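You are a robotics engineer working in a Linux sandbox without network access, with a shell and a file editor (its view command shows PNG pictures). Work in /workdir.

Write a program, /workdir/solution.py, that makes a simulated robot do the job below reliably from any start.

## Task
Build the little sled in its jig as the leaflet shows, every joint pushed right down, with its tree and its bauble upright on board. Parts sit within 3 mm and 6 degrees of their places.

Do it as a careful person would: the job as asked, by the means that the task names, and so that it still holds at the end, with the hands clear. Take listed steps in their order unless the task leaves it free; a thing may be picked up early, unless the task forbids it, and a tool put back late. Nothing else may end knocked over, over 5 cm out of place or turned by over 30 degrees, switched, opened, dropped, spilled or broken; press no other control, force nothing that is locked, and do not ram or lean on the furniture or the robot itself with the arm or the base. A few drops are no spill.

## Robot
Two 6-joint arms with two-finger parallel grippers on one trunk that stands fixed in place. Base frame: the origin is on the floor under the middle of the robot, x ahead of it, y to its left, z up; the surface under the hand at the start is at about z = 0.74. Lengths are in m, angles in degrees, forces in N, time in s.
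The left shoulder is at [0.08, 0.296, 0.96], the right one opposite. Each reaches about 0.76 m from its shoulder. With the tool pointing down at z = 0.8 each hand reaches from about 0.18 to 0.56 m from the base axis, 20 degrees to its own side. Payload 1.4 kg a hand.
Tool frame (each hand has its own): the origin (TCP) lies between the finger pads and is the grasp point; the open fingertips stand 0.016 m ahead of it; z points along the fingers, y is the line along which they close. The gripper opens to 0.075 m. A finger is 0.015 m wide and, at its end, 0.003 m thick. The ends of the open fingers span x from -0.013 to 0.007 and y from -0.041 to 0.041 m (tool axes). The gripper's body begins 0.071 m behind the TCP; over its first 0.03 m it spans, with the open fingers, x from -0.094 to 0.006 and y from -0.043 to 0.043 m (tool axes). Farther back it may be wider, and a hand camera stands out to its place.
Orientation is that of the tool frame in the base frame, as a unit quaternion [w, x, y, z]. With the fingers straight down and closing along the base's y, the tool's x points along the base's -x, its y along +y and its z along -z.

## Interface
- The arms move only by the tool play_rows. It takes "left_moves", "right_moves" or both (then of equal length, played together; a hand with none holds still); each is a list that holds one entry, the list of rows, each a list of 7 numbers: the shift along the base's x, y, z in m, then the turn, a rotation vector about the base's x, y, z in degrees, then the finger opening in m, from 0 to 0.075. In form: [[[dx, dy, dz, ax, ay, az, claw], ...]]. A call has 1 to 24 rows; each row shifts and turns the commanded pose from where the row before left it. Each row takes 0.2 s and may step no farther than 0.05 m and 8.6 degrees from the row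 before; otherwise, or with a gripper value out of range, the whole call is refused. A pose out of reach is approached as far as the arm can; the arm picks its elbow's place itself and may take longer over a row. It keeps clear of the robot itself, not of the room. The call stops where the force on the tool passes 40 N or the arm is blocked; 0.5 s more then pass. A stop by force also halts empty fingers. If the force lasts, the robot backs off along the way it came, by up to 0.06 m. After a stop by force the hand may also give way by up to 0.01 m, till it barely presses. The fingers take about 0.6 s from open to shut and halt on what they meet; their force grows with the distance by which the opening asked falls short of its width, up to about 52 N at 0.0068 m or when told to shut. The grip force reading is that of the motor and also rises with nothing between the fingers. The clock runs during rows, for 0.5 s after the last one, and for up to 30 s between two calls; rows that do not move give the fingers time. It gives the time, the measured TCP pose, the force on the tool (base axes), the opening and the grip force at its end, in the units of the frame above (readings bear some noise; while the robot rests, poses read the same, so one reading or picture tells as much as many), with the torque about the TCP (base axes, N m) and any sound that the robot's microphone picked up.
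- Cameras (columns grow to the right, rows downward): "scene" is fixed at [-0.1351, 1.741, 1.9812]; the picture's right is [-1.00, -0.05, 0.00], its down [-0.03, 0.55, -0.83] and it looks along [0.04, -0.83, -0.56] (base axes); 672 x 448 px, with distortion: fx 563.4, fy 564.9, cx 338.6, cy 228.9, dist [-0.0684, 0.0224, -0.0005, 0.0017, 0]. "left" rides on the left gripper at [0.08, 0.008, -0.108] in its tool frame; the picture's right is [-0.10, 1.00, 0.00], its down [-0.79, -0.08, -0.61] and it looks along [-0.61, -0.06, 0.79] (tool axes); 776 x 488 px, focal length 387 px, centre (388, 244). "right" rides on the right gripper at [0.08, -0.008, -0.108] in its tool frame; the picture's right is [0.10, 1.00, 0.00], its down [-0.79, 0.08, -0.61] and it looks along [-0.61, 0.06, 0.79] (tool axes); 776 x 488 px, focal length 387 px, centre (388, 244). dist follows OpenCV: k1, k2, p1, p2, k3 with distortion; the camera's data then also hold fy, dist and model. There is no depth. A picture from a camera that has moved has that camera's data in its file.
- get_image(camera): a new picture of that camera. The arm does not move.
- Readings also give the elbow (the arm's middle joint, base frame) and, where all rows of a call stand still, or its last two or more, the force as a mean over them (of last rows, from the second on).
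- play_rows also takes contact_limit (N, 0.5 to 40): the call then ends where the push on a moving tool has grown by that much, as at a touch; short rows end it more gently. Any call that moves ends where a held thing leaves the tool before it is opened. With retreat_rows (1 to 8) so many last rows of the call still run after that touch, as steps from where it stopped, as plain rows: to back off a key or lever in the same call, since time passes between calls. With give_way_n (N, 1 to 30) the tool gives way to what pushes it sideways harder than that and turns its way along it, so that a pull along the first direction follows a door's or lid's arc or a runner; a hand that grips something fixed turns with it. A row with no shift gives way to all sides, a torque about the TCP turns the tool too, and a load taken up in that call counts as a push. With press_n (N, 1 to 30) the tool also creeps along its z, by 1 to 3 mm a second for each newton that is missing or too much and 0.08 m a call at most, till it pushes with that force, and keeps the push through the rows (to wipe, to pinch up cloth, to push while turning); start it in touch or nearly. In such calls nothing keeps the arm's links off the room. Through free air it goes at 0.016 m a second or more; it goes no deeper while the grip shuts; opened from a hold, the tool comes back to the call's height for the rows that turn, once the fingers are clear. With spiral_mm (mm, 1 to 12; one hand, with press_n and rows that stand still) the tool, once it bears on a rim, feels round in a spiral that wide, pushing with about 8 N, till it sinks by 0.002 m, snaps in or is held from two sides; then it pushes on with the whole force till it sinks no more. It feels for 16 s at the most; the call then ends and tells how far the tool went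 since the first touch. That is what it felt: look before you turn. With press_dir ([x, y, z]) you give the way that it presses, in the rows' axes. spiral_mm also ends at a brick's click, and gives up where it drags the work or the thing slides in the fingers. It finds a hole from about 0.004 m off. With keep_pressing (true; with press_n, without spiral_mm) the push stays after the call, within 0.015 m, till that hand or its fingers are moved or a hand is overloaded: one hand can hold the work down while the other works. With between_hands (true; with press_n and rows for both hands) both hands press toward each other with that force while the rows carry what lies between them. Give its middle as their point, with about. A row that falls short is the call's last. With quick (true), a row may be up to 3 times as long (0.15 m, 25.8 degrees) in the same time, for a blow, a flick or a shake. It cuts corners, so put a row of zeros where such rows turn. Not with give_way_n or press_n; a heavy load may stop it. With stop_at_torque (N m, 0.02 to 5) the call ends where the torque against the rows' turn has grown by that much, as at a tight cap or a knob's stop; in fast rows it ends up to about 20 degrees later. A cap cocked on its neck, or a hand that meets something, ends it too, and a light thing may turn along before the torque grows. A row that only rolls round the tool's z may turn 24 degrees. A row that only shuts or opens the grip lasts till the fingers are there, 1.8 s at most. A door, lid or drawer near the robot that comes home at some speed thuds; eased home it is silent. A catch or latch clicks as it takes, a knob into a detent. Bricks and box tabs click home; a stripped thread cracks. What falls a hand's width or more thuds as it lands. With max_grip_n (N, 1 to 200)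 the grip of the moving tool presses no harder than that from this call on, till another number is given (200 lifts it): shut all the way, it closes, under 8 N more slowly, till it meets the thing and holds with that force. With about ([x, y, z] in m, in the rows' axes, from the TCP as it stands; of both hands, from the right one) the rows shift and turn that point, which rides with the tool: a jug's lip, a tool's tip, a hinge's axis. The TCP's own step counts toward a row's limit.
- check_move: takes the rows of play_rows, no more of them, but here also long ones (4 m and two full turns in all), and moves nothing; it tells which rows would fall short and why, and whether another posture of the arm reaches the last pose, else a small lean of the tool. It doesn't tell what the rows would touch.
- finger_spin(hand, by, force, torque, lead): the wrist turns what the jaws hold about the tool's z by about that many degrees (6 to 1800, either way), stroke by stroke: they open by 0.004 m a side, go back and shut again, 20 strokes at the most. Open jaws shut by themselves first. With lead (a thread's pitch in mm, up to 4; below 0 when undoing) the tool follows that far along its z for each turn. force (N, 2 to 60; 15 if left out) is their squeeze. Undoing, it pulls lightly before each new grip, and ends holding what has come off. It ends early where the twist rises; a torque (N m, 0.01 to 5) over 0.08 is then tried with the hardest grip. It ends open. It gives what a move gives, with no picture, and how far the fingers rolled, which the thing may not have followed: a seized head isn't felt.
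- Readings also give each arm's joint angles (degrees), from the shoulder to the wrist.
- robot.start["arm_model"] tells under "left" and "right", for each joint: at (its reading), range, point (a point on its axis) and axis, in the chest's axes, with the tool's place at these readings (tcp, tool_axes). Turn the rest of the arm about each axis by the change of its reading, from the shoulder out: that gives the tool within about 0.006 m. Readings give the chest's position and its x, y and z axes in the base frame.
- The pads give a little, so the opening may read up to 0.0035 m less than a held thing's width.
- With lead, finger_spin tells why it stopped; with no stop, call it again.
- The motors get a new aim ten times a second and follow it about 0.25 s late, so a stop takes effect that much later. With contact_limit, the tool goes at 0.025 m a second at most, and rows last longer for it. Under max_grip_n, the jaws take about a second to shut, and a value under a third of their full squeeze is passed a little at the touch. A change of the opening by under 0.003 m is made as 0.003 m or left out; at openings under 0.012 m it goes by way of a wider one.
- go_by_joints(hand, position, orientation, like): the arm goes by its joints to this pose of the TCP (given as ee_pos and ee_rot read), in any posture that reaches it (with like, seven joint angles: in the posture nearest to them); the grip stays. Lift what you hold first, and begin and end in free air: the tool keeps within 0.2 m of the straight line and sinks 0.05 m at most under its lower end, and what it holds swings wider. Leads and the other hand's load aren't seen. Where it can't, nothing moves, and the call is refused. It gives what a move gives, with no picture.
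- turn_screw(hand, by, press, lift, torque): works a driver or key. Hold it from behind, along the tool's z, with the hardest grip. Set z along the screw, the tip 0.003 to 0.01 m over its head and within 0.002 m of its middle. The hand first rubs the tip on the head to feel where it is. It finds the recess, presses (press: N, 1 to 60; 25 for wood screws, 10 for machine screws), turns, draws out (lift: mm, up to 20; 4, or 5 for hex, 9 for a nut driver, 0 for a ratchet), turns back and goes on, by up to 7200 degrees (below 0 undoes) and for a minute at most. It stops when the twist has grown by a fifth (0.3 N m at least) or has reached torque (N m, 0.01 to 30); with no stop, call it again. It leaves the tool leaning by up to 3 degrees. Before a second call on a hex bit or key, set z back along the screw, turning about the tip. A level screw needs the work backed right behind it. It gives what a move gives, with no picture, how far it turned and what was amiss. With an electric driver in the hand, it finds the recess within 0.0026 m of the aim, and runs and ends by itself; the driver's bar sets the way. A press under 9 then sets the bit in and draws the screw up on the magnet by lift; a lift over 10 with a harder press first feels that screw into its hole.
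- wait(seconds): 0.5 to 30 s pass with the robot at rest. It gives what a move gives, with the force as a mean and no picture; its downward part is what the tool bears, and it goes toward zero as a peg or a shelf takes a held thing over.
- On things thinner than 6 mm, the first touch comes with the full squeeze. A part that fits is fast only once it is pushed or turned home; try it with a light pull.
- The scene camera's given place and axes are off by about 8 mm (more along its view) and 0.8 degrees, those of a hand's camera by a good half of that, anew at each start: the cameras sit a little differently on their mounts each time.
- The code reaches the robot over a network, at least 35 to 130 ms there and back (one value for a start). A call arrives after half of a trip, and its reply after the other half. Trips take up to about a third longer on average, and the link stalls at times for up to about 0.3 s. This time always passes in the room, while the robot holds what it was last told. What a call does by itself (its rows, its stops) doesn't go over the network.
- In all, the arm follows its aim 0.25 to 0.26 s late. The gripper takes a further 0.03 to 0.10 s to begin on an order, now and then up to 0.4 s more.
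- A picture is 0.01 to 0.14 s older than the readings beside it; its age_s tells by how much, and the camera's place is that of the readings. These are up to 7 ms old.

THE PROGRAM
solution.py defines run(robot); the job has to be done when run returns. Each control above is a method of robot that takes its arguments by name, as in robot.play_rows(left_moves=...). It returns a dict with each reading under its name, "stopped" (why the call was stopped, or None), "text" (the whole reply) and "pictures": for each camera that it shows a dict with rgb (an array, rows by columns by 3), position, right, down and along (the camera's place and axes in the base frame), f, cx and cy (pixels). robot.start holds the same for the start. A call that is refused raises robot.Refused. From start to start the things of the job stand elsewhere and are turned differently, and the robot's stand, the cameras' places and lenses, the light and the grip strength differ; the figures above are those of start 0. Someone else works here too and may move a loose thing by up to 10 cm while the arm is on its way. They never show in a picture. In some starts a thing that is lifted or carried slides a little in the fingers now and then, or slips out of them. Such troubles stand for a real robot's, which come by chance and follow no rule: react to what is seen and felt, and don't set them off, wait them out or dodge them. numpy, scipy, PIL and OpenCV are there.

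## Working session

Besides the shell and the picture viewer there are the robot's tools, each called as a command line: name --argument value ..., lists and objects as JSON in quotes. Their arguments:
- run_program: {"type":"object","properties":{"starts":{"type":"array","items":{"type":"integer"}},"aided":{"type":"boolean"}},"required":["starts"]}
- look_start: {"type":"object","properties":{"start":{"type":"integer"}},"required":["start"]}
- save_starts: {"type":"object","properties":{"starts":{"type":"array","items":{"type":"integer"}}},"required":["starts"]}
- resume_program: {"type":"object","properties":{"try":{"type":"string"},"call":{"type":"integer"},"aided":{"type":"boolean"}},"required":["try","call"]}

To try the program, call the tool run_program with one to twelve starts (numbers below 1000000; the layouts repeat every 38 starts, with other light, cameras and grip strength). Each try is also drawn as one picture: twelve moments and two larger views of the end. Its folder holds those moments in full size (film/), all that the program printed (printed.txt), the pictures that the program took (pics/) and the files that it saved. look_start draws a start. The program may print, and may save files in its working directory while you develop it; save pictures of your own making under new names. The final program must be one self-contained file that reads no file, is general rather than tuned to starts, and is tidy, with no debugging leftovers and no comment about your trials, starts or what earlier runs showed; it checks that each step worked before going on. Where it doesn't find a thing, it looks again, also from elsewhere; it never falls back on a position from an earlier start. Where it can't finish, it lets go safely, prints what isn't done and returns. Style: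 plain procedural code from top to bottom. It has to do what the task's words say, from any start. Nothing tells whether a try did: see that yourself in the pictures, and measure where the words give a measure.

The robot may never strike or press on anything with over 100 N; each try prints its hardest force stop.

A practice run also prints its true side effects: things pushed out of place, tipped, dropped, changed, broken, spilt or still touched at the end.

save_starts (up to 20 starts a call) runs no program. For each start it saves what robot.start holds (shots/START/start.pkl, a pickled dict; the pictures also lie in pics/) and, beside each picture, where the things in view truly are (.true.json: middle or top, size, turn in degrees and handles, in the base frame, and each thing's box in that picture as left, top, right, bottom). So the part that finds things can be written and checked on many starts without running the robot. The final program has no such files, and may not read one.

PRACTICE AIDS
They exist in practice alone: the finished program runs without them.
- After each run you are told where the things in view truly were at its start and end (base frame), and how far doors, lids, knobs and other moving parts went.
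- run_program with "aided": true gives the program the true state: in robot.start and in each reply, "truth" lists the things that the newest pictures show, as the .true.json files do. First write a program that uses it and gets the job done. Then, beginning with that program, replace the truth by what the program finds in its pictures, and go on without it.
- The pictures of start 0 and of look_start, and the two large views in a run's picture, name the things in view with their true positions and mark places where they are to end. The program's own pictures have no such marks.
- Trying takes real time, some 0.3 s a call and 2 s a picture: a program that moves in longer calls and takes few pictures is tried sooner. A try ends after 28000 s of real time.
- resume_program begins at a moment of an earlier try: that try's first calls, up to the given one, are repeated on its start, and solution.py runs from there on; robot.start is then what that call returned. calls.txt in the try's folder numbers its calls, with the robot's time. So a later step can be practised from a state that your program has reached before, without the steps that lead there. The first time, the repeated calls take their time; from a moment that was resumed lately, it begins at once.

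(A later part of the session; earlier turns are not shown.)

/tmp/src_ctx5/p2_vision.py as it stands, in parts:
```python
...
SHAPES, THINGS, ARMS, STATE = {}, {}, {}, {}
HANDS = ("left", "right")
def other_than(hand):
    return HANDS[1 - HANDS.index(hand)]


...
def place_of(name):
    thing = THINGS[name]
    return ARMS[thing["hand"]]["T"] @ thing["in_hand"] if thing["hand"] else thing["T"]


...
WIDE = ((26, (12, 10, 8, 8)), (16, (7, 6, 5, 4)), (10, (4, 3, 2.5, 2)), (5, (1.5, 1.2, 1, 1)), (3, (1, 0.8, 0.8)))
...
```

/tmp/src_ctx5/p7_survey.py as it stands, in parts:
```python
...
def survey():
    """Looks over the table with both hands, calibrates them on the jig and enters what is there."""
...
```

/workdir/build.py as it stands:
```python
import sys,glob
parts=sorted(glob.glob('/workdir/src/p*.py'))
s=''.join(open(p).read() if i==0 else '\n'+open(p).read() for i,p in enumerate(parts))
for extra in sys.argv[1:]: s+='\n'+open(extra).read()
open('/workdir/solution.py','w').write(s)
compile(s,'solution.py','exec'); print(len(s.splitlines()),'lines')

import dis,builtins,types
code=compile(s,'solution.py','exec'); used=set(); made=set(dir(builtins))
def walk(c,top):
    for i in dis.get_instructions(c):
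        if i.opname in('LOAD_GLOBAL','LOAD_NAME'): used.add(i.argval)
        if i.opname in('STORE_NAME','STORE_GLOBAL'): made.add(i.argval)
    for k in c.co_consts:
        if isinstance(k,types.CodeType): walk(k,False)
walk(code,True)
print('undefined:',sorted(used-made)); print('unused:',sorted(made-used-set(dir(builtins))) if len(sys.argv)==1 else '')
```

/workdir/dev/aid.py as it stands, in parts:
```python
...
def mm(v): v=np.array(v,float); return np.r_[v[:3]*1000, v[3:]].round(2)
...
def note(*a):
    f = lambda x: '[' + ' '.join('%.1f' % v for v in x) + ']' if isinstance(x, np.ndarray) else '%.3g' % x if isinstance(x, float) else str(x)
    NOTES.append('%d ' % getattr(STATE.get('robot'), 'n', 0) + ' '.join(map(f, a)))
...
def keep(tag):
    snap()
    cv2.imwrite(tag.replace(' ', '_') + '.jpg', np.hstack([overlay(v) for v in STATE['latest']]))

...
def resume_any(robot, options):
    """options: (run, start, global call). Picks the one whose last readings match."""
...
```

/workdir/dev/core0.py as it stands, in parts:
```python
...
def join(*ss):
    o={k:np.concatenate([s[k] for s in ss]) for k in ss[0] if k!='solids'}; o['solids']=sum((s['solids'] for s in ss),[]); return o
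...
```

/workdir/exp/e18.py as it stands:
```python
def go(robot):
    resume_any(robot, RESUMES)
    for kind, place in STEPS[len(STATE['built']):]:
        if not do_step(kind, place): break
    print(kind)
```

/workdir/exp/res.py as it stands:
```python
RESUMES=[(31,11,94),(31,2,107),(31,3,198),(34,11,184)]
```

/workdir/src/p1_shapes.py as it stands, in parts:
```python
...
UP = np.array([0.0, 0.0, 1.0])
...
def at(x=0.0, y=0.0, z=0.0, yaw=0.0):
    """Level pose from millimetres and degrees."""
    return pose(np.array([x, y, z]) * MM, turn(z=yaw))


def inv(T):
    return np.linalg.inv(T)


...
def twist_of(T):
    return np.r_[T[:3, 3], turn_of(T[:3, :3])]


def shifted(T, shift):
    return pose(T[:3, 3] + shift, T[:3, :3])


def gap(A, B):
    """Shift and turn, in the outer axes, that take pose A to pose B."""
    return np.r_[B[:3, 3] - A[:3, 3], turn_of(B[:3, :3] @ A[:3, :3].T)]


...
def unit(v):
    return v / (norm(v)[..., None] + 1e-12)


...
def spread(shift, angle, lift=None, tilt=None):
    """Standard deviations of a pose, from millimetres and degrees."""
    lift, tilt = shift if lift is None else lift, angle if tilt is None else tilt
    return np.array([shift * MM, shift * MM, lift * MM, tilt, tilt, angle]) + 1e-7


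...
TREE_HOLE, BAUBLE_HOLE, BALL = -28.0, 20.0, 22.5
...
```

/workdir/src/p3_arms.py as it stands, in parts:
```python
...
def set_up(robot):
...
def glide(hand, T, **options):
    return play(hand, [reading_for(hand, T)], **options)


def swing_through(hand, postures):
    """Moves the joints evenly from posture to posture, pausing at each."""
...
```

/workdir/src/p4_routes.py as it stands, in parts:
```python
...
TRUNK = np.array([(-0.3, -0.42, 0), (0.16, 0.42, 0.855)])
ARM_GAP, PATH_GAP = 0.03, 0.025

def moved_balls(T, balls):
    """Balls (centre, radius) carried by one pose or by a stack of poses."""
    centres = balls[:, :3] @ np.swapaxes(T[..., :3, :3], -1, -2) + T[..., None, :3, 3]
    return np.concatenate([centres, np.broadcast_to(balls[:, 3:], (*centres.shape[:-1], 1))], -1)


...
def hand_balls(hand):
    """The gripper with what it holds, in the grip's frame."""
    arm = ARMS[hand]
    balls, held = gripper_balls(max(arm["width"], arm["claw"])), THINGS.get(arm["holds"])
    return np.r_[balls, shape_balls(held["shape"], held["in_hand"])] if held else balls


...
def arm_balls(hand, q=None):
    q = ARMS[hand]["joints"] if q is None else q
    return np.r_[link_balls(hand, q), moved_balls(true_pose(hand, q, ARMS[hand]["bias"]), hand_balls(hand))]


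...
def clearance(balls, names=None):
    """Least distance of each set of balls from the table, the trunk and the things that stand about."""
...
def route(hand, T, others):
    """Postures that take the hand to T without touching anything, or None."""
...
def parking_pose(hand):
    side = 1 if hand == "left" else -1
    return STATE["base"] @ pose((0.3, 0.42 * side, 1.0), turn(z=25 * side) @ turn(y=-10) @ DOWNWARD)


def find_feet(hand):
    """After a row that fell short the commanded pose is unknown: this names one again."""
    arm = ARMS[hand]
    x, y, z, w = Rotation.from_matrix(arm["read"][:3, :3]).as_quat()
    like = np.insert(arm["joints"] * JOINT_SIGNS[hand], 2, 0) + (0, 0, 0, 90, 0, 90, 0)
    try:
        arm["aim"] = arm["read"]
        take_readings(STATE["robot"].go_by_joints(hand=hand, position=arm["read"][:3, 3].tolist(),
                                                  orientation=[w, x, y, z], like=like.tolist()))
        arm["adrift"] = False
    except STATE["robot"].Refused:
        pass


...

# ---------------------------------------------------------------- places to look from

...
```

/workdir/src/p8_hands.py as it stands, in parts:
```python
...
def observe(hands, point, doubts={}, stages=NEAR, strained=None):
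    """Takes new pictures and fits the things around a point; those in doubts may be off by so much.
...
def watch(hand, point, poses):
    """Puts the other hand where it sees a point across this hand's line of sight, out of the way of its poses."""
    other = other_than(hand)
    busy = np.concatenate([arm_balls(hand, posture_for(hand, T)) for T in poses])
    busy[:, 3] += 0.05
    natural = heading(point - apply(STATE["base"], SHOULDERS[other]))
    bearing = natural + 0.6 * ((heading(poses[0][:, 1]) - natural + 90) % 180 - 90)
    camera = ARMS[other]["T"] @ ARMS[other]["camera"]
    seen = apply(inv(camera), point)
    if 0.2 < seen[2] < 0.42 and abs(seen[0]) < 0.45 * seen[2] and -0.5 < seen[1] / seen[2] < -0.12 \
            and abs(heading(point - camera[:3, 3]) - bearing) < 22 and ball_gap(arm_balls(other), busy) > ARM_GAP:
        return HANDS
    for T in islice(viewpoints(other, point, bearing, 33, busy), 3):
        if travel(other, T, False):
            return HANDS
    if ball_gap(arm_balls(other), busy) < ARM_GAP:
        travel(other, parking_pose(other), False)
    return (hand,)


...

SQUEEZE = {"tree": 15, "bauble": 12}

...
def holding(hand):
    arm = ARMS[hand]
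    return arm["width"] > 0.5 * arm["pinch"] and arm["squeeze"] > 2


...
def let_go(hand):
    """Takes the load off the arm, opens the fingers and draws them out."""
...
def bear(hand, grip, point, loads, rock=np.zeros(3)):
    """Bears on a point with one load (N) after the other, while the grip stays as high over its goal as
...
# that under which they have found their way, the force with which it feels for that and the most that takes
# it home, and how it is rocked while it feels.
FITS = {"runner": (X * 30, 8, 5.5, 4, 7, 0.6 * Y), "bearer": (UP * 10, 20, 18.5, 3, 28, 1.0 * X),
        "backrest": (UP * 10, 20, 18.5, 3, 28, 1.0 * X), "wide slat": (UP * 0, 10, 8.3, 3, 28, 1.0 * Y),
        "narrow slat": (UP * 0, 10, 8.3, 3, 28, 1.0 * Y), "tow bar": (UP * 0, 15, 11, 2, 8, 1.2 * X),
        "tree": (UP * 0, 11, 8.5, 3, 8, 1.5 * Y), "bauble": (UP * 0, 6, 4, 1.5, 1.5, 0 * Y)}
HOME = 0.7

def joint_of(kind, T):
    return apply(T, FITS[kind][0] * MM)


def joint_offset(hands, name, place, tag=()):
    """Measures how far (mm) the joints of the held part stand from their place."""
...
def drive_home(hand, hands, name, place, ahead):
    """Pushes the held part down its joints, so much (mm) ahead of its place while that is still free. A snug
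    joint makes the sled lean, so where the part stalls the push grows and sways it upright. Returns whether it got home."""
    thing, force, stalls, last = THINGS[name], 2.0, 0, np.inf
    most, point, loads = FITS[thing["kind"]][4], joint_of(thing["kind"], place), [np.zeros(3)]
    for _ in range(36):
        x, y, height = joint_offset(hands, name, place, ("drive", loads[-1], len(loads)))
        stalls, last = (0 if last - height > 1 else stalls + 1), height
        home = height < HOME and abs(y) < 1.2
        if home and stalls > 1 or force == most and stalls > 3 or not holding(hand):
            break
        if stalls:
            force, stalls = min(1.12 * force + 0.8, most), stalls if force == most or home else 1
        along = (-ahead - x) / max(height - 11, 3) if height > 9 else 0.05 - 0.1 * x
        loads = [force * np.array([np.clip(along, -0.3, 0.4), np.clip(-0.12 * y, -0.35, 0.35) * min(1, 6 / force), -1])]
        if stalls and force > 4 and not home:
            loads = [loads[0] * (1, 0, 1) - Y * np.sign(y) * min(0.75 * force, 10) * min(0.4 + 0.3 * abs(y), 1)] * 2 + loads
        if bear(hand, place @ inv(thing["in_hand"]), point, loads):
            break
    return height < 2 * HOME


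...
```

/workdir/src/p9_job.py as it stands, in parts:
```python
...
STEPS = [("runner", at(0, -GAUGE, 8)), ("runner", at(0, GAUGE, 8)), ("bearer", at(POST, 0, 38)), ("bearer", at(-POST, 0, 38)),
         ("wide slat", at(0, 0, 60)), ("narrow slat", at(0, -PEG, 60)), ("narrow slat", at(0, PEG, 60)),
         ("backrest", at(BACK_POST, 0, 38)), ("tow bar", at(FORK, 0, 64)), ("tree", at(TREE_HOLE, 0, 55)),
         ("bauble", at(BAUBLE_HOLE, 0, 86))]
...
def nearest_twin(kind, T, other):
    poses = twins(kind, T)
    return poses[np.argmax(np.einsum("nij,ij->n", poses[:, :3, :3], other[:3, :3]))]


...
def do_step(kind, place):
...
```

```bash
cd /workdir && python3 - <<'E'
p='src/p4_routes.py'; s=open(p).read()
s=s.replace("ARM_GAP, PATH_GAP = 0.03, 0.025","ARM_GAP, PATH_GAP = 0.065, 0.025")
a=s.index('def find_feet'); b=s.index('# ---------------------------------------------------------------- places to look')
s=s[:a]+'''def draw_back(hand):
    """Moves a hand that has come too near the other arm straight away from it, if there is room."""
    mine, others = arm_balls(hand), arm_balls(other_than(hand))
    nearness = np.exp(-(cdist(mine[:, :3], others[:, :3]) - mine[:, 3:] - others[:, 3]) / 0.015)
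    way = unit(nearness.sum(1) @ mine[:, :3] - nearness.sum(0) @ others[:, :3])
    T = shifted(ARMS[hand]["T"], 0.04 * unit(np.r_[way[:2], max(way[2], 0)]))
    if clearance(moved_balls(T, hand_balls(hand))) > 0.005:
        glide(hand, T)


def travel(hand, T, may_park=True):
    """Brings the hand to T through free air; the other hand makes room if need be."""
    arm, other = ARMS[hand], other_than(hand)
    for _ in range(3):
        if arm["adrift"]:
            arm.update(aim=arm["read"], adrift=False)
        way = route(hand, T, arm_balls(other))
        stopped = swing_through(hand, way) if way else "no way"
        if not stopped or arm["holds"] and not holding(hand):
            return not stopped
        note("travel", hand, stopped)
        if arm["adrift"]:
            arm.update(aim=arm["read"], adrift=False)
            draw_back(hand)
        if may_park:
            may_park = False
            travel(other, parking_pose(other), False)
        elif not way:
            break
    return False


'''+s[b:]
open(p,'w').write(s)
p='src/p8_hands.py'; s=open(p).read()
s=s.replace('''# it home, and how it is rocked while it feels.
FITS = {"runner": (X * 30, 8, 5.5, 4, 7, 0.6 * Y), "bearer": (UP * 10, 20, 18.5, 3, 28, 1.0 * X),
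        "backrest": (UP * 10, 20, 18.5, 3, 28, 1.0 * X), "wide slat": (UP * 0, 10, 8.3, 3, 28, 1.0 * Y),
        "narrow slat": (UP * 0, 10, 8.3, 3, 28, 1.0 * Y), "tow bar": (UP * 0, 15, 11, 2, 8, 1.2 * X),
        "tree": (UP * 0, 11, 8.5, 3, 8, 1.5 * Y), "bauble": (UP * 0, 6, 4, 1.5, 1.5, 0 * Y)}
HOME = 0.7''','''# it home, and how it is rocked while it feels.
FITS = {"runner": (X * 30, 8, 5.5, 4, 7, 0.6 * Y), "bearer": (UP * 10, 20, 18.5, 3, 28, 1.0 * X),
        "backrest": (UP * 10, 20, 18.5, 3, 28, 1.0 * X), "wide slat": (UP * 0, 10, 8.3, 3, 22, 1.0 * Y),
        "narrow slat": (UP * 0, 10, 8.3, 3, 22, 1.0 * Y), "tow bar": (UP * 0, 15, 11, 2, 8, 1.2 * X),
        "tree": (UP * 0, 11, 8.5, 3, 8, 1.5 * Y), "bauble": (UP * 0, 6, 4, 1.5, 1.5, 0 * Y)}
HOME, SWAY = 0.7, {"bearer": 0.75, "backrest": 0.4}''')
s=s.replace('''        home = height < HOME and abs(y) < 1.2
''','''        home = height < HOME and (abs(y) < 1.3 or thing["kind"] != "bearer")
''')
s=s.replace('''        if stalls and force > 4 and not home:
            loads = [loads[0] * (1, 0, 1) - Y * np.sign(y) * min(0.75 * force, 10) * min(0.4 + 0.3 * abs(y), 1)] * 2 + loads''','''        if stalls and force > 4 and not home and thing["kind"] in SWAY:
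            sway = min(SWAY[thing["kind"]] * force, 10) * min(0.4 + 0.3 * abs(y), 1)
            loads = [loads[0] * (1, 0, 1) - Y * np.sign(y) * sway] * 2 + loads''')
s=s.replace("busy[:, 3] += 0.05","busy[:, 3] += 0.015 + 0.035 * (THINGS[ARMS[hand][\"holds\"]][\"kind\"] in SWAY)")
open(p,'w').write(s)
E
echo "RESUMES=[(39,11,824)]" > exp/res.py
python3 build.py dev/aid.py exp/res.py exp/e18.py
```

```text
1952 lines
undefined: []
unused: 
```

resume_program --try "039_start11" --call 824

```text
start 11: the program ran to its end; ended at 936 s after 110 calls; force stops 0; side effects: none; picture: runs/041_start11/film.png
truly, at the start (base frame, m): sled runner middle [0.398, 0.359, 0.778], turned -90.0 degrees; sled runner middle [0.398, 0.314, 0.778], turned -90.0 degrees; cross bearer middle [0.252, 0.269, 0.756], turned -176.0 degrees; cross bearer middle [0.393, 0.441, 0.76], turned -90.0 degrees; backrest middle [0.473, 0.441, 0.784], turned -90.0 degrees; narrow slat middle [0.292, 0.014, 0.756], turned -90.0 degrees; narrow slat middle [0.293, -0.106, 0.756], turned -90.0 degrees; wide slat middle [0.293, -0.046, 0.756], turned -90.0 degrees; tow bar middle [0.238, 0.117, 0.748], turned 160.0 degrees; small bauble middle [0.511, 0.065, 0.772], turned -128.0 degrees; mini yarn tree middle [0.512, -0.115, 0.777], turned -104.0 degrees; slat rest middle [0.293, -0.046, 0.746], turned -90.0 degrees; slotted rack middle [0.408, 0.399, 0.745], turned -90.0 degrees; ornament rack middle [0.438, 0.005, 0.748], turned -111.0 degrees; green mailer left inner wall middle [0.325, -0.276, 0.741], turned to -0.0 degrees (shut 90.0, open 0.0); leaflet middle [0.678, 0.201, 0.873], turned -94.0 degrees
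truly, at the end (base frame, m): sled runner middle [0.407, 0.219, 0.782], turned -90.0 degrees; sled runner middle [0.407, 0.139, 0.782], turned -90.0 degrees; cross bearer middle [0.472, 0.179, 0.794], turned 90.0 degrees; cross bearer middle [0.367, 0.179, 0.794], turned 90.0 degrees; backrest middle [0.509, 0.178, 0.819], turned -90.0 degrees; narrow slat middle [0.419, 0.137, 0.804], turned -90.0 degrees; narrow slat middle [0.42, 0.221, 0.803], turned -90.0 degrees; wide slat middle [0.419, 0.179, 0.803], turned -90.0 degrees; tow bar middle [0.304, 0.178, 0.804], turned 90.0 degrees; small bauble middle [0.511, 0.065, 0.772], turned -128.0 degrees; mini yarn tree middle [0.391, 0.179, 0.84], turned -73.0 degrees; ornament rack middle [0.438, 0.005, 0.748], turned -111.0 degrees; slotted rack middle [0.408, 0.399, 0.745], turned -90.0 degrees; slat rest middle [0.293, -0.046, 0.746], turned -90.0 degrees; leaflet middle [0.678, 0.201, 0.873], turned -94.0 degrees
truly, parts that move: green mailer left inner wall turns from 90 (shut) to 0 (open) degrees: -0 at the start, -0 to -0 on the way, -0 at the end; green mailer front wall turns from 90 (shut) to 0 (open) degrees: -0 at the start, -0 to -0 on the way, -0 at the end
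resumed (39, 11) 824 miss 0.0014
tree
```

```bash
cd /workdir && cat runs/041_start11/notes.txt | cut -c1-170; grep -v " pick \| over " runs/039_start11/notes.txt | grep "^824 sled" | cut -c200-420
```

```text
825 tree plan ('right', True, '2.9', '28') [-29.9 -2.3 88.2 13.1 -28.1 48.8]
829 pick tree 0.66/140 [0.6 0.6 -0.2 0.3 -0.3 -0.5] [-0.9 2.9 52.5 -0.0 -0.1 0.8]
833 pick tree 0.70/146 [0.9 0.8 -0.4 0.2 -0.9 -0.4] [0.3 0.1 20.2 0.1 0.4 -0.1]
846 pick tree 0.68/113 [0.8 0.8 -0.2 0.4 -1.2 -0.4] [0.8 0.5 0.8 0.0 0.3 -0.2]
853 pick tree 0.71/115 [0.7 0.7 -0.1 0.7 -1.5 -0.3] [0.5 0.1 1.2 -0.3 0.5 -0.1]
860 width 0.0265 9.8
862 travel right no way
867 over tree 0.78/144 slid [0.0 -0.2 0.5 0.3 -0.7 -0.2] miss [-1.0 -1.6 15.0 -0.4 -0.7 0.1]
875 over tree 0.71/143 slid [-0.6 -0.1 -0.2 0.2 -1.4 -0.1] miss [0.2 0.2 -0.1 0.9 -0.9 -0.5]
877 down [0.1 1.1 13.6 -0.1 -0.0 0.1]
879    feel [0.0 0.0 1.5] [0.2 0.4 12.9] [0.0 -0.1 0.1] [-0.6 -0.7 0.1] [-0.3 -0.9 0.4] [-0.6 -1.4 -0.4] 0.70 
882    feel [0.0 0.0 1.5] [0.2 -0.1 10.1] [-0.7 -0.1 0.1] [-0.6 -1.1 0.2] [-0.6 -1.0 0.6] [-0.6 -1.5 -0.2] 0.67 
885    feel [-0.0 0.1 2.7] [-0.0 -0.2 9.9] [-0.6 -0.3 0.2] [-0.7 -1.2 0.1] [-0.7 -1.0 0.6] [-0.6 -1.5 -0.3] 0.67 
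888    feel [0.0 0.1 3.0] [-0.1 -0.2 9.6] [-0.8 -0.6 0.3] [-0.7 -1.2 0.1] [-0.7 -1.0 0.6] [-0.7 -1.5 -0.2] 0.66 
891    feel [0.0 0.1 3.0] [-0.2 -0.3 9.3] [-0.7 -0.2 0.1] [-0.7 -1.2 0.1] [-0.7 -1.0 0.6] [-0.6 -1.5 -0.3] 0.67 
894    feel [0.1 0.2 3.0] [-0.1 -0.2 9.1] [-0.3 -0.3 0.0] [-0.7 -1.2 0.1] [-0.8 -1.0 0.7] [-0.8 -1.5 -0.1] 0.65 
897    feel [0.1 0.2 3.0] [-0.1 -0.2 8.8] [-0.8 -0.2 0.3] [-0.7 -1.2 0.1] [-0.7 -1.0 0.6] [-0.8 -1.4 -0.1] 0.67 
900    feel [0.1 0.3 3.0] [-0.1 -0.2 8.5] [-0.7 -0.1 0.2] [-0.7 -1.2 0.1] [-0.7 -1.0 0.6] [-0.8 -1.5 -0.1] 0.69 
902    drive [0.0 0.0 0.0] 1 [-0.9 -1.1 8.3] [-0.9 0.1 0.4] [-0.6 -1.2 0.1] [-0.7 -1.0 0.6] [-0.8 -1.4 -0.1] 0.68 
905    drive [0.3 0.3 -2.0] 1 [-1.0 -1.1 8.3] [-1.1 0.2 0.3] [-0.6 -1.2 0.1] [-0.8 -1.0 0.6] [-0.7 -1.5 -0.2] 0.71 
908    drive [0.4 0.4 -3.0] 1 [-1.0 -1.1 8.2] [-1.0 0.2 0.1] [-0.6 -1.2 0.1] [-0.7 -1.0 0.6] [-0.7 -1.5 -0.1] 0.70 
911    drive [0.6 0.6 -4.2] 1 [-0.9 -1.1 8.0] [-1.1 0.3 0.1] [-0.5 -1.2 0.1] [-0.7 -1.0 0.6] [-0.7 -1.4 -0.0] 0.70 
914    drive [0.8 0.8 -5.5] 1 [-0.9 -1.2 7.7] [-1.0 0.2 0.2] [-0.5 -1.3 0.1] [-0.7 -1.0 0.6] [-0.6 -1.4 -0.1] 0.70 
917    drive [1.0 0.8 -7.0] 1 [-1.0 -1.2 7.5] [-0.9 0.3 0.0] [-0.4 -1.3 0.1] [-0.7 -1.0 0.6] [-0.5 -1.5 -0.1] 0.73 
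920    drive [1.2 0.9 -8.0] 1 [-1.1 -1.4 7.3] [-0.9 0.3 0.0] [-0.3 -1.3 0.1] [-0.6 -1.0 0.6] [-0.4 -1.4 -0.1] 0.73 
923    drive [1.2 1.0 -8.0] 1 [-1.1 -1.6 7.1] [-1.4 0.7 0.1] [-0.3 -1.3 0.1] [-0.5 -1.0 0.6] [-0.2 -1.4 -0.2] 0.77 
926    drive [1.3 1.1 -8.0] 1 [-1.1 -1.6 6.8] [-1.2 0.4 -0.1] [-0.2 -1.2 0.1] [-0.5 -1.0 0.6] [-0.2 -1.4 -0.1] 0.79 
934 sled r1(-0.7 -0.0 -0.1 1.2 0.1 -0.0|0.8) r2(0.1 0.2 -0.1 2.2 0.0 -0.0|0.9) b2(-0.2 -0.9 -0.2 0.2 -0.4 -0.3|0.9) b1(-0.1 -1.0 0.0 0.0 -0.1 -0.0|0.8) wt(-0.3 -1.1 0.2 0
3 0.1 0.1 0.1 0.1|0.9) n1(-0.2 -0.5 -0.1 -0.0 -0.1 -0.1|0.9) bt(-0.0 -1.0 0.0 1.0 -0.0 -0.1|0.8) tr(-0.5 -2.1 -0.4 0.1 0.2 0.2|0.9)
```

View /workdir/runs/041_start11/tree_in.jpg

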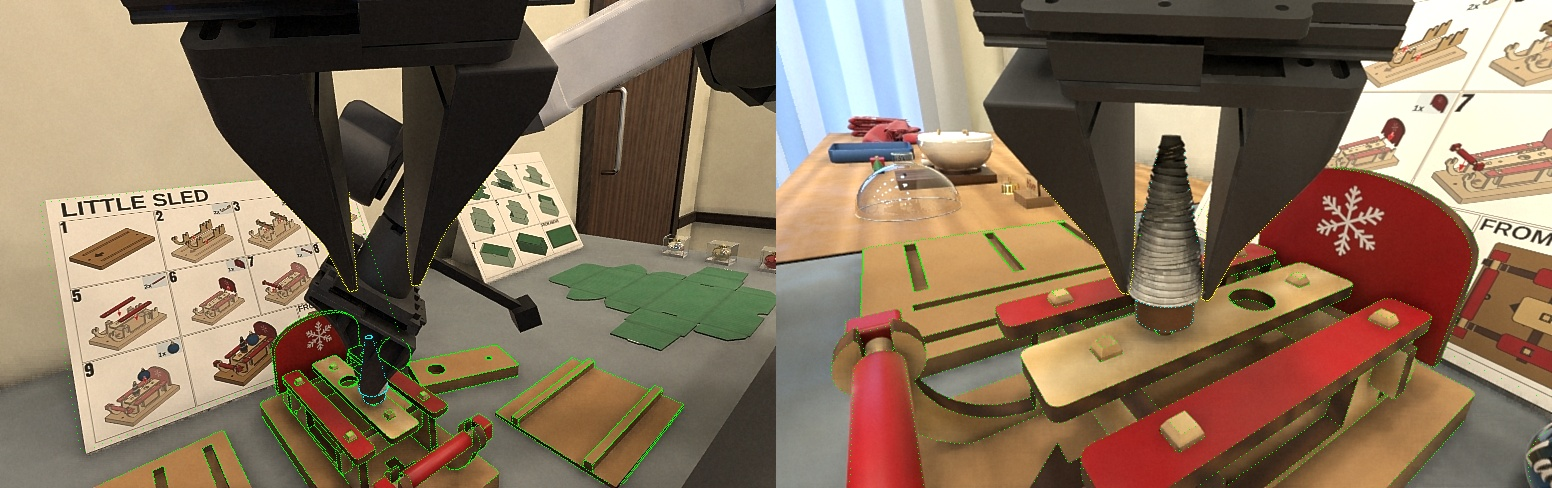

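```bash
cd /workdir && cat > exp/e24.py <<'E'
def go(robot):
    resume_any(robot, [(41,11,926)])
    hand='right'; name='tree'; arm=ARMS[hand]; thing=THINGS[name]
    place=nearest_twin('tree',at(TREE_HOLE,0,55),place_of(name)); point=place[:3,3]
    for F in (8,10,12,14,16,18):
        bear(hand,place@inv(thing['in_hand']),point,[np.r_[0,0,-F]])
        j=joint_offset(HANDS,name,place,(F,arm['force'],mm(twist_of(arm['T']))[:3],arm['width']*1000))
        if j[2]<0.7: break
    keep('tree')
    let_go(hand); observe(HANDS,point,{name:spread(3,2)},WIDE); note(mm(gap(place,THINGS[name]['T']))); keep('after')
E
python3 build.py dev/aid.py exp/e24.py
```

```text
1955 lines
undefined: []
unused: 
```

resume_program --try "041_start11" --call 926

```text
start 11: the program ran to its end; ended at 942 s after 16 calls; force stops 0; side effects: none; picture: runs/042_start11/film.png
truly, at the start (base frame, m): sled runner middle [0.398, 0.359, 0.778], turned -90.0 degrees; sled runner middle [0.398, 0.314, 0.778], turned -90.0 degrees; cross bearer middle [0.252, 0.269, 0.756], turned -176.0 degrees; cross bearer middle [0.393, 0.441, 0.76], turned -90.0 degrees; backrest middle [0.473, 0.441, 0.784], turned -90.0 degrees; narrow slat middle [0.292, 0.014, 0.756], turned -90.0 degrees; narrow slat middle [0.293, -0.106, 0.756], turned -90.0 degrees; wide slat middle [0.293, -0.046, 0.756], turned -90.0 degrees; tow bar middle [0.238, 0.117, 0.748], turned 160.0 degrees; small bauble middle [0.511, 0.065, 0.772], turned -128.0 degrees; mini yarn tree middle [0.512, -0.115, 0.777], turned -104.0 degrees; slat rest middle [0.293, -0.046, 0.746], turned -90.0 degrees; slotted rack middle [0.408, 0.399, 0.745], turned -90.0 degrees; ornament rack middle [0.438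, 0.005, 0.748], turned -111.0 degrees; green mailer left inner wall middle [0.325, -0.276, 0.741], turned to -0.0 degrees (shut 90.0, open 0.0); leaflet middle [0.678, 0.201, 0.873], turned -94.0 degrees
truly, at the end (base frame, m): sled runner middle [0.407, 0.219, 0.782], turned -90.0 degrees; sled runner middle [0.407, 0.139, 0.782], turned -90.0 degrees; cross bearer middle [0.472, 0.179, 0.794], turned 90.0 degrees; cross bearer middle [0.367, 0.179, 0.794], turned 90.0 degrees; backrest middle [0.509, 0.178, 0.819], turned -90.0 degrees; narrow slat middle [0.419, 0.137, 0.804], turned -90.0 degrees; narrow slat middle [0.42, 0.221, 0.804], turned -90.0 degrees; wide slat middle [0.419, 0.179, 0.803], turned -90.0 degrees; tow bar middle [0.304, 0.178, 0.804], turned 90.0 degrees; small bauble middle [0.511, 0.065, 0.772], turned -128.0 degrees; mini yarn tree middle [0.391, 0.179, 0.834], turned -72.0 degrees; ornament rack middle [0.438, 0.005, 0.748], turned -111.0 degrees; slotted rack middle [0.408, 0.399, 0.745], turned -90.0 degrees; slat rest middle [0.293, -0.046, 0.746], turned -90.0 degrees; leaflet middle [0.678, 0.201, 0.873], turned -94.0 degrees
truly, parts that move: green mailer left inner wall turns from 90 (shut) to 0 (open) degrees: -0 at the start, -0 to -0 on the way, -0 at the end; green mailer left back ear turns from 90 (shut) to 0 (open) degrees: 0 at the start, 0 to 0 on the way, 0 at the end
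resumed (41, 11) 926 miss 0.0005
```

```bash
cd /workdir && cat runs/042_start11/notes.txt | cut -c1-170
```

```text
930    8 [0.3 1.2 6.1] [-31.2 -2.8 98.0] 26.5 [-1.0 -1.7 6.6] [-1.3 0.4 -0.1] [-0.1 -1.3 0.2] [-0.4 -1.1 0.7] [-0.2 -1.5 -0.0] 0.80 
933    10 [0.4 1.1 8.7] [-31.1 -3.0 95.6] 26.5 [-1.2 -2.2 3.7] [-1.6 0.7 -0.1] [0.4 -1.6 -0.2] [-0.5 -1.1 0.8] [-0.4 -1.3 0.1] 0.85 
936    12 [0.2 0.6 9.7] [-32.6 -3.5 88.0] 26.5 [-0.9 -2.2 -3.2] [-0.9 -0.0 -0.1] [-0.2 -1.4 0.4] [-0.6 -1.1 0.9] [-0.5 -1.2 0.2] 0.34 
942 [-1.1 -1.9 0.7 -1.3 1.2 -0.1]
```

```bash
cd /workdir && python3 - <<'E'
p='src/p8_hands.py'; s=open(p).read()
s=s.replace('SQUEEZE = {"tree": 15, "bauble": 12}','SQUEEZE = {"tree": 32, "bauble": 12}')
s=s.replace('"tree": (UP * 0, 11, 8.5, 3, 8, 1.5 * Y)','"tree": (UP * 0, 11, 9.8, 4, 20, 1.5 * Y)')
a=s.index('    thing, force, stalls, last = THINGS[name], 2.0'); b=s.index('        along = (-ahead')
s=s[:a]+'''    thing, force, stalls, last, finished = THINGS[name], 2.0, 0, np.inf, False
    most, point, loads = FITS[thing["kind"]][4], joint_of(thing["kind"], place), [np.zeros(3)]
    for _ in range(36):
        x, y, height = joint_offset(hands, name, place, ("drive", loads[-1], len(loads)))
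        stalls, last = (0 if last - height > 1 else stalls + 1), height
        home = height < HOME and (abs(y) < 1.3 or thing["kind"] != "bearer")
        if home and finished or force == most and stalls > 3 or not holding(hand):
            break
        if home:
            force, finished = min(1.3 * force + 3, most), True
        elif stalls and force < most:
            force, stalls = min(1.14 * force + 1.2, most), 1
'''+s[b:]
open(p,'w').write(s)
E
cat > exp/e8.py <<'E'
def go(robot):
    set_up(robot); STATE['built'] = {}; t0 = time.time()
    survey(); print('\nsurvey', round(time.time() - t0))
    for kind, place in STEPS:
        if not do_step(kind, place): break
    print('FIN', kind, round(time.time() - t0))
E
python3 build.py dev/aid.py exp/e8.py
```

```text
1953 lines
undefined: []
unused: 
```

run_program --starts '[2,3,8,15]'

```text
start 2: the program ran to its end; ended at 571 s after 497 calls; force stops 0; side effects: none; picture: runs/043_start2/film.png
truly, at the start (base frame, m): sled runner middle [0.418, 0.279, 0.778], turned -89.0 degrees; sled runner middle [0.419, 0.234, 0.778], turned -89.0 degrees; cross bearer middle [0.263, 0.197, 0.756], turned -107.0 degrees; cross bearer middle [0.412, 0.361, 0.76], turned -89.0 degrees; backrest middle [0.492, 0.362, 0.784], turned -89.0 degrees; narrow slat middle [0.338, -0.03, 0.756], turned -98.0 degrees; narrow slat middle [0.322, -0.149, 0.756], turned -98.0 degrees; wide slat middle [0.33, -0.09, 0.756], turned -98.0 degrees; tow bar middle [0.597, 0.296, 0.748], turned -85.0 degrees; small bauble middle [0.55, -0.118, 0.772], turned 165.0 degrees; mini yarn tree middle [0.48, -0.195, 0.777], turned 122.0 degrees; green mailer left front ear middle [0.305, -0.413, 0.741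], turned to -0.0 degrees (shut 90.0, open 0.0); green mailer left outer wall middle [0.375, -0.395, 0.741], turned to -0.0 degrees (shut 90.0, open 0.0); green mailer left wall top middle [0.375, -0.36, 0.741], turned to -0.0 degrees (shut 90.0, open 0.0); green mailer left inner wall middle [0.375, -0.326, 0.741], turned to -0.0 degrees (shut 90.0, open 0.0); green mailer front wall middle [0.303, -0.53, 0.741], turned to -0.0 degrees (shut 90.0, open 0.0)
truly, at the end (base frame, m): sled runner middle [0.457, 0.171, 0.782], turned -90.0 degrees; sled runner middle [0.457, 0.091, 0.782], turned -90.0 degrees; cross bearer middle [0.418, 0.132, 0.794], turned -90.0 degrees; cross bearer middle [0.522, 0.132, 0.794], turned -90.0 degrees; backrest middle [0.492, 0.362, 0.784], turned -89.0 degrees; narrow slat middle [0.47, 0.089, 0.804], turned -90.0 degrees; narrow slat middle [0.322, -0.149, 0.756], turned -98.0 degrees; wide slat middle [0.47, 0.131, 0.803], turned -90.0 degrees; tow bar middle [0.597, 0.296, 0.748], turned -85.0 degrees; small bauble middle [0.55, -0.118, 0.772], turned 165.0 degrees; mini yarn tree middle [0.48, -0.195, 0.777], turned 122.0 degrees; slat rest middle [0.33, -0.09, 0.746], turned -98.0 degrees; green mailer left inner wall middle [0.375, -0.326, 0.741], turned to -0.0 degrees (shut 90.0, open 0.0); ornament rack middle [0.506, -0.027, 0.748], turned -71.0 degrees; green mailer left wall top middle [0.375, -0.36, 0.741], turned to -0.0 degrees (shut 90.0, open 0.0); green mailer left front ear middle [0.305, -0.413, 0.741], turned to -0.0 degrees (shut 90.0, open 0.0)
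truly, parts that move: green mailer left front ear turns from 90 (shut) to 0 (open) degrees: -0 at the start, -0 to -0 on the way, -0 at the end; green mailer left outer wall turns from 90 (shut) to 0 (open) degrees: -0 at the start, -0 to -0 on the way, -0 at the end; green mailer left wall top turns from 90 (shut) to 0 (open) degrees: -0 at the start, -0 to -0 on the way, -0 at the end; green mailer left inner wall turns from 90 (shut) to 0 (open) degrees: -0 at the start, -0 to -0 on the way, -0 at the end; green mailer front wall turns from 90 (shut) to 0 (open) degrees: -0 at the start, -0 to -0 on the way, -0 at the end; green mailer left back ear turns from 90 (shut) to 0 (open) degrees: 0 at the start, 0 to 0 on the way, 0 at the end; green mailer left lid wing turns from 90 (shut) to 0 (open) degrees: 0 at the start, 0 to 0 on the way, 0 at the end; green mailer back wall turns from 90 (shut) to 0 (open) degrees: -0 at the start, -0 to -0 on the way, -0 at the end
leaflet 0.91 rack 0.75/28s orna 0.99/35s wide 0.88/33s narr 0.93/6s narr 0.92/6s slat 0.91/0s runn 0.90/1s runn 0.86/1s back 0.88/0s bear 0.88/1s bear 0.80/41s tow  0.88/5s baub 0.60/2s tree 0.89/18s 
survey 261
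FIN narrow slat 898

start 3: the program ran to its end; ended at 650 s after 623 calls; force stops 0; side effects: none; picture: runs/043_start3/film.png
truly, at the start (base frame, m): sled runner middle [0.459, 0.228, 0.778], turned -94.0 degrees; sled runner middle [0.456, 0.183, 0.778], turned -94.0 degrees; cross bearer middle [0.313, 0.247, 0.756], turned 91.0 degrees; cross bearer middle [0.46, 0.31, 0.76], turned -94.0 degrees; backrest middle [0.539, 0.305, 0.784], turned -94.0 degrees; narrow slat middle [0.393, -0.106, 0.756], turned -103.0 degrees; narrow slat middle [0.366, -0.223, 0.756], turned -103.0 degrees; wide slat middle [0.379, -0.165, 0.756], turned -103.0 degrees; tow bar middle [0.58, -0.176, 0.748], turned 94.0 degrees; small bauble middle [0.635, -0.161, 0.772], turned 156.0 degrees; mini yarn tree middle [0.583, -0.274, 0.777], turned 8.0 degrees; green mailer left front ear middle [0.305, -0.463, 0.741], turned to -0.0 degrees (shut 90.0, open 0.0); green mailer left outer wall middle [0.375, -0.445, 0.741], turned to -0.0 degrees (shut 90.0, open 0.0); green mailer left wall top middle [0.375, -0.41, 0.741], turned to -0.0 degrees (shut 90.0, open 0.0); green mailer left inner wall middle [0.375, -0.376, 0.741], turned to -0.0 degrees (shut 90.0, open 0.0); green mailer front wall middle [0.303, -0.58, 0.741], turned to -0.0 degrees (shut 90.0, open 0.0)
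truly, at the end (base frame, m): sled runner middle [0.457, 0.12, 0.782], turned -90.0 degrees; sled runner middle [0.457, 0.04, 0.782], turned -90.0 degrees; cross bearer middle [0.418, 0.08, 0.795], turned 90.0 degrees; cross bearer middle [0.523, 0.08, 0.794], turned -90.0 degrees; backrest middle [0.539, 0.305, 0.784], turned -94.0 degrees; narrow slat middle [0.47, 0.038, 0.804], turned -90.0 degrees; narrow slat middle [0.47, 0.122, 0.804], turned -90.0 degrees; wide slat middle [0.47, 0.08, 0.804], turned -90.0 degrees; tow bar middle [0.58, -0.176, 0.748], turned 94.0 degrees; small bauble middle [0.635, -0.161, 0.772], turned 156.0 degrees; mini yarn tree middle [0.583, -0.274, 0.777], turned 8.0 degrees; slotted rack middle [0.472, 0.267, 0.745], turned -94.0 degrees; name board middle [0.537, 0.54, 0.763], turned -90.0 degrees; slotted block middle [0.537, 0.54, 0.747], turned -90.0 degrees; leaflet middle [0.765, 0.148, 0.873], turned -91.0 degrees; ornament rack middle [0.522, -0.12, 0.748], turned -90.0 degrees
truly, parts that move: green mailer left front ear turns from 90 (shut) to 0 (open) degrees: -0 at the start, -0 to -0 on the way, -0 at the end; green mailer left outer wall turns from 90 (shut) to 0 (open) degrees: -0 at the start, -0 to -0 on the way, -0 at the end; green mailer left wall top turns from 90 (shut) to 0 (open) degrees: -0 at the start, -0 to -0 on the way, -0 at the end; green mailer left inner wall turns from 90 (shut) to 0 (open) degrees: -0 at the start, -0 to -0 on the way, -0 at the end; green mailer front wall turns from 90 (shut) to 0 (open) degrees: -0 at the start, -0 to -0 on the way, -0 at the end; green mailer left back ear turns from 90 (shut) to 0 (open) degrees: 0 at the start, 0 to 0 on the way, 0 at the end; green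 mailer left lid wing turns from 90 (shut) to 0 (open) degrees: 0 at the start, 0 to 0 on the way, 0 at the end
leaflet 0.93 rack 0.71/33s orna 0.98/35s wide 0.89/42s narr 0.88/6s narr 0.85/6s slat 0.92/0s runn 0.84/1s runn 0.82/1s back 0.93/0s bear 0.80/1s bear 0.81/41s tow  0.79/6s baub 0.55/3s tree 0.86/13s 
survey 272
FIN backrest 1020

start 8: the program ran to its end; ended at 1121 s after 1130 calls; force stops 0; side effects: none; picture: runs/043_start8/film.png
truly, at the start (base frame, m): sled runner middle [0.387, 0.295, 0.778], turned -90.0 degrees; sled runner middle [0.387, 0.25, 0.778], turned -90.0 degrees; cross bearer middle [0.293, 0.214, 0.756], turned -174.0 degrees; cross bearer middle [0.335, 0.474, 0.756], turned 24.0 degrees; backrest middle [0.462, 0.377, 0.784], turned -90.0 degrees; narrow slat middle [0.286, 0.03, 0.756], turned -89.0 degrees; narrow slat middle [0.287, -0.09, 0.756], turned -89.0 degrees; wide slat middle [0.287, -0.03, 0.756], turned -89.0 degrees; tow bar middle [0.579, 0.15, 0.748], turned 63.0 degrees; small bauble middle [0.577, 0.079, 0.772], turned -85.0 degrees; mini yarn tree middle [0.44, -0.232, 0.777], turned 161.0 degrees; green mailer left outer wall middle [0.325, -0.395, 0.741], turned to -0.0 degrees (shut 90.0, open 0.0); green mailer left front ear middle [0.255, -0.413, 0.741], turned to -0.0 degrees (shut 90.0, open 0.0); green mailer left wall top middle [0.325, -0.36, 0.741], turned to -0.0 degrees (shut 90.0, open 0.0); green mailer left inner wall middle [0.325, -0.326, 0.741], turned to -0.0 degrees (shut 90.0, open 0.0); green mailer left back ear middle [0.395, -0.413, 0.741], turned to 0.0 degrees (shut 90.0, open 0.0)
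truly, at the end (base frame, m): sled runner middle [0.406, 0.171, 0.782], turned -90.0 degrees; sled runner middle [0.406, 0.091, 0.782], turned -90.0 degrees; cross bearer middle [0.471, 0.131, 0.795], turned 90.0 degrees; cross bearer middle [0.366, 0.131, 0.794], turned -90.0 degrees; backrest middle [0.508, 0.13, 0.82], turned -90.0 degrees; narrow slat middle [0.419, 0.089, 0.804], turned -90.0 degrees; narrow slat middle [0.419, 0.173, 0.804], turned -90.0 degrees; wide slat middle [0.418, 0.126, 0.809], turned -95.0 degrees; tow bar middle [0.304, 0.132, 0.806], turned -90.0 degrees; small bauble middle [0.579, 0.076, 0.772], turned -85.0 degrees; mini yarn tree middle [0.387, 0.128, 0.836], turned 172.0 degrees; slat rest middle [0.287, -0.03, 0.746], turned -89.0 degrees; ornament rack middle [0.472, -0.07, 0.748], turned -90.0 degrees; slotted rack middle [0.397, 0.335, 0.745], turned -90.0 degrees; leaflet middle [0.731, 0.115, 0.873], turned -89.0 degrees; clear dome middle [0.337, 0.63, 0.777], turned -90.0 degrees
truly, parts that move: green mailer left outer wall turns from 90 (shut) to 0 (open) degrees: -0 at the start, -0 to -0 on the way, -0 at the end; green mailer left front ear turns from 90 (shut) to 0 (open) degrees: -0 at the start, -0 to -0 on the way, -0 at the end; green mailer left wall top turns from 90 (shut) to 0 (open) degrees: -0 at the start, -0 to -0 on the way, -0 at the end; green mailer left inner wall turns from 90 (shut) to 0 (open) degrees: -0 at the start, -0 to -0 on the way, -0 at the end; green mailer left back ear turns from 90 (shut) to 0 (open) degrees: 0 at the start, 0 to 0 on the way, 0 at the end; green mailer left lid wing turns from 90 (shut) to 0 (open) degrees: 0 at the start, 0 to 0 on the way, 0 at the end
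leaflet 0.84 rack 0.81/27s orna 0.99/34s wide 0.85/30s narr 0.90/5s narr 0.86/5s slat 0.88/0s runn 0.90/1s runn 0.86/1s back 0.94/0s bear 0.86/41s bear 0.73/42s tow  0.85/4s baub 0.41/2s tree 0.87/11s 
survey 283
FIN tree 1765

start 15: the program ran to its end; ended at 252 s after 224 calls; force stops 0; side effects: none; picture: runs/043_start15/film.png
truly, at the start (base frame, m): sled runner middle [0.453, 0.227, 0.778], turned -89.0 degrees; sled runner middle [0.453, 0.182, 0.778], turned -89.0 degrees; cross bearer middle [0.274, 0.319, 0.756], turned -101.0 degrees; cross bearer middle [0.619, 0.334, 0.756], turned -64.0 degrees; backrest middle [0.527, 0.309, 0.784], turned -89.0 degrees; narrow slat middle [0.362, -0.076, 0.756], turned -82.0 degrees; narrow slat middle [0.379, -0.195, 0.756], turned -82.0 degrees; wide slat middle [0.371, -0.135, 0.756], turned -82.0 degrees; tow bar middle [0.628, -0.251, 0.748], turned 50.0 degrees; small bauble middle [0.612, -0.097, 0.772], turned -132.0 degrees; mini yarn tree middle [0.411, -0.273, 0.777], turned 3.0 degrees; clear dome middle [0.387, 0.58, 0.777], turned -90.0 degrees; green mailer left front ear middle [0.305, -0.463, 0.741], turned to -0.0 degrees (shut 90.0, open 0.0); green mailer left outer wall middle [0.375, -0.445, 0.741], turned to -0.0 degrees (shut 90.0, open 0.0); green mailer left wall top middle [0.375, -0.41, 0.741], turned to -0.0 degrees (shut 90.0, open 0.0); green mailer left inner wall middle [0.375, -0.376, 0.741], turned to -0.0 degrees (shut 90.0, open 0.0)
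truly, at the end (base frame, m): sled runner middle [0.457, 0.12, 0.782], turned -90.0 degrees; sled runner middle [0.457, 0.04, 0.782], turned -90.0 degrees; cross bearer middle [0.274, 0.319, 0.756], turned -101.0 degrees; cross bearer middle [0.619, 0.334, 0.756], turned -64.0 degrees; backrest middle [0.527, 0.309, 0.784], turned -89.0 degrees; narrow slat middle [0.362, -0.076, 0.756], turned -82.0 degrees; narrow slat middle [0.379, -0.195, 0.756], turned -82.0 degrees; wide slat middle [0.371, -0.135, 0.756], turned -82.0 degrees; tow bar middle [0.628, -0.251, 0.748], turned 50.0 degrees; small bauble middle [0.612, -0.097, 0.772], turned -132.0 degrees; mini yarn tree middle [0.411, -0.273, 0.777], turned 3.0 degrees; slotted rack middle [0.463, 0.267, 0.745], turned -89.0 degrees; name board middle [0.537, 0.54, 0.763], turned -90.0 degrees; slotted block middle [0.537, 0.54, 0.747], turned -90.0 degrees; slat rest middle [0.371, -0.135, 0.746], turned -82.0 degrees; leaflet middle [0.774, 0.14, 0.873], turned -90.0 degrees
truly, parts that move: green mailer left front ear turns from 90 (shut) to 0 (open) degrees: -0 at the start, -0 to -0 on the way, -0 at the end; green mailer left outer wall turns from 90 (shut) to 0 (open) degrees: -0 at the start, -0 to -0 on the way, -0 at the end; green mailer left wall top turns from 90 (shut) to 0 (open) degrees: -0 at the start, -0 to -0 on the way, -0 at the end; green mailer left inner wall turns from 90 (shut) to 0 (open) degrees: -0 at the start, -0 to -0 on the way, -0 at the end; green mailer front wall turns from 90 (shut) to 0 (open) degrees: -0 at the start, -0 to -0 on the way, -0 at the end; green mailer left back ear turns from 90 (shut) to 0 (open) degrees: 0 at the start, 0 to 0 on the way, 0 at the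 end; green mailer left lid wing turns from 90 (shut) to 0 (open) degrees: 0 at the start, 0 to 0 on the way, 0 at the end
leaflet 0.86 rack 0.76/33s orna 0.98/37s wide 0.86/43s narr 0.91/6s narr 0.90/7s slat 0.92/0s runn 0.83/1s runn 0.81/1s back 0.93/0s bear 0.89/46s bear 0.78/39s tow  0.83/3s baub 0.52/1s tree 0.91/8s 
survey 299
FIN bearer 535
```

```bash
cd /workdir && cat > dev/n.py <<'E'
"""compact notes: n.py RUN [START] [from to]"""
import sys,glob,re
run=int(sys.argv[1]); pat='%03d_start%s'%(run,sys.argv[2] if len(sys.argv)>2 else '*')
for d in sorted(glob.glob('/workdir/runs/'+pat)):
    L=[l.rstrip() for l in open(d+'/notes.txt')]
    if len(sys.argv)>3:
        a,b=int(sys.argv[3]),int(sys.argv[4]) if len(sys.argv)>4 else 10**6
        for l in L:
            if l and a<=int(l.split()[0])<=b: print(re.sub(' +',' ',l)[:int(sys.argv[5]) if len(sys.argv)>5 else 150])
        continue
    print('==',d[-12:]); cur=None; out=[]
    for l in L:
        if not l: continue
        w=l.split()
        if ' plan ' in l:
            m=re.match(r"(\d+) (.*) plan (None|\('(\w)\w+', (\w)\w+, '([\d.]+)')",l)
            cur=dict(t='%s %s:%s'%(m[1],m[2],'NONE' if m[3]=='None' else m[4]+('' if m[5]=='T' else '(rest)')+m[6]),f=0,d=0,F=0,h='',x=[]); out.append(cur)
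        elif cur is None: print(l[:150])
        elif w[1]=='feel': cur['f']+=1
        elif w[1]=='drive':
            v=re.findall(r'\[(.*?)\]',l); cur['d']+=1; cur['F']=-float(v[0].split()[2]); cur['h']=v[1]
        elif w[1] not in('pick','over','down','width','sled'): cur['x'].append(' '.join(w)[:110])
    for c in out: print(c['t'],'f%d d%d F%.0f [%s]'%(c['f'],c['d'],c['F'],c['h']) if c['f'] else '',*c['x'])
E
python3 dev/n.py 43
```

```text
== /043_start15
32 runner 2:l1.4 f2 d3 F6 [0.3 0.3 0.1]
109 runner 1:l1.2 f6 d3 F6 [0.1 -0.1 -0.0]
186 bearer 1:l3.0  224 TROUBLE blocked
== s/043_start2
32 runner 2:l1.3 f1 d3 F6 [0.0 0.0 -0.0]
77 runner 1:l1.2 f1 d3 F6 [0.1 -0.0 0.2]
130 bearer 1:l2.5 f2 d10 F18 [-0.2 1.0 0.1]
207 bearer 2:l1.2 f2 d19 F28 [-0.1 1.4 0.2] 208 travel left no way
310 wide slat:l1.6 f1 d9 F15 [0.0 1.5 0.3] 311 travel left no way
391 narrow slat 1:l1.8 f1 d5 F10 [0.4 1.2 -0.1] 392 travel left no way
460 narrow slat 2:l2.6  461 travel left no way 497 TROUBLE blocked
== s/043_start3
32 runner 2:l1.5 f1 d3 F6 [0.2 0.1 -0.1]
85 runner 1:l1.2 f1 d3 F6 [0.2 0.1 -0.1]
142 bearer 1:l2.8 f1 d14 F26 [0.2 -0.1 -0.2]
236 bearer 2:l1.1 f1 d16 F28 [0.1 -1.2 0.1] 252 travel left no way
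325 wide slat:l3.0 f1 d11 F18 [-0.1 -0.5 0.2] 326 travel left no way
422 narrow slat 2:l2.4 f1 d6 F10 [0.3 -0.8 -0.1] 423 travel left no way
504 narrow slat 1:r4.7 f1 d7 F10 [0.1 -0.1 0.0] 523 travel right no way
593 backrest:l2.1  623 TROUBLE blocked
== s/043_start8
32 runner 2:l0.8 f3 d2 F6 [-0.6 -0.1 0.0]
102 runner 1:l1.0 f1 d3 F6 [0.2 0.0 -0.1]
180 bearer 2:l2.7 f1 d14 F26 [-0.2 -1.2 0.0]
290 bearer 1:l1.0 f1 d20 F28 [-0.1 1.4 0.1]
412 wide slat:l1.3 f3 d12 F22 [0.2 0.8 0.1] 413 travel left no way
517 narrow slat 1:l1.6 f1 d6 F10 [-0.5 -0.1 -0.0] 518 travel left no way
623 narrow slat 2:l1.7 f3 d8 F12 [-0.5 1.5 -0.3] 624 travel left no way
721 backrest:l1.1 f1 d15 F28 [0.4 2.2 -0.5]
856 tow bar:l4.2 f1 d11 F8 [-0.2 0.1 -1.5]
986 tree:r2.1 f11 d15 F20 [-2.1 -0.9 1.9] 1013 travel right no way
```

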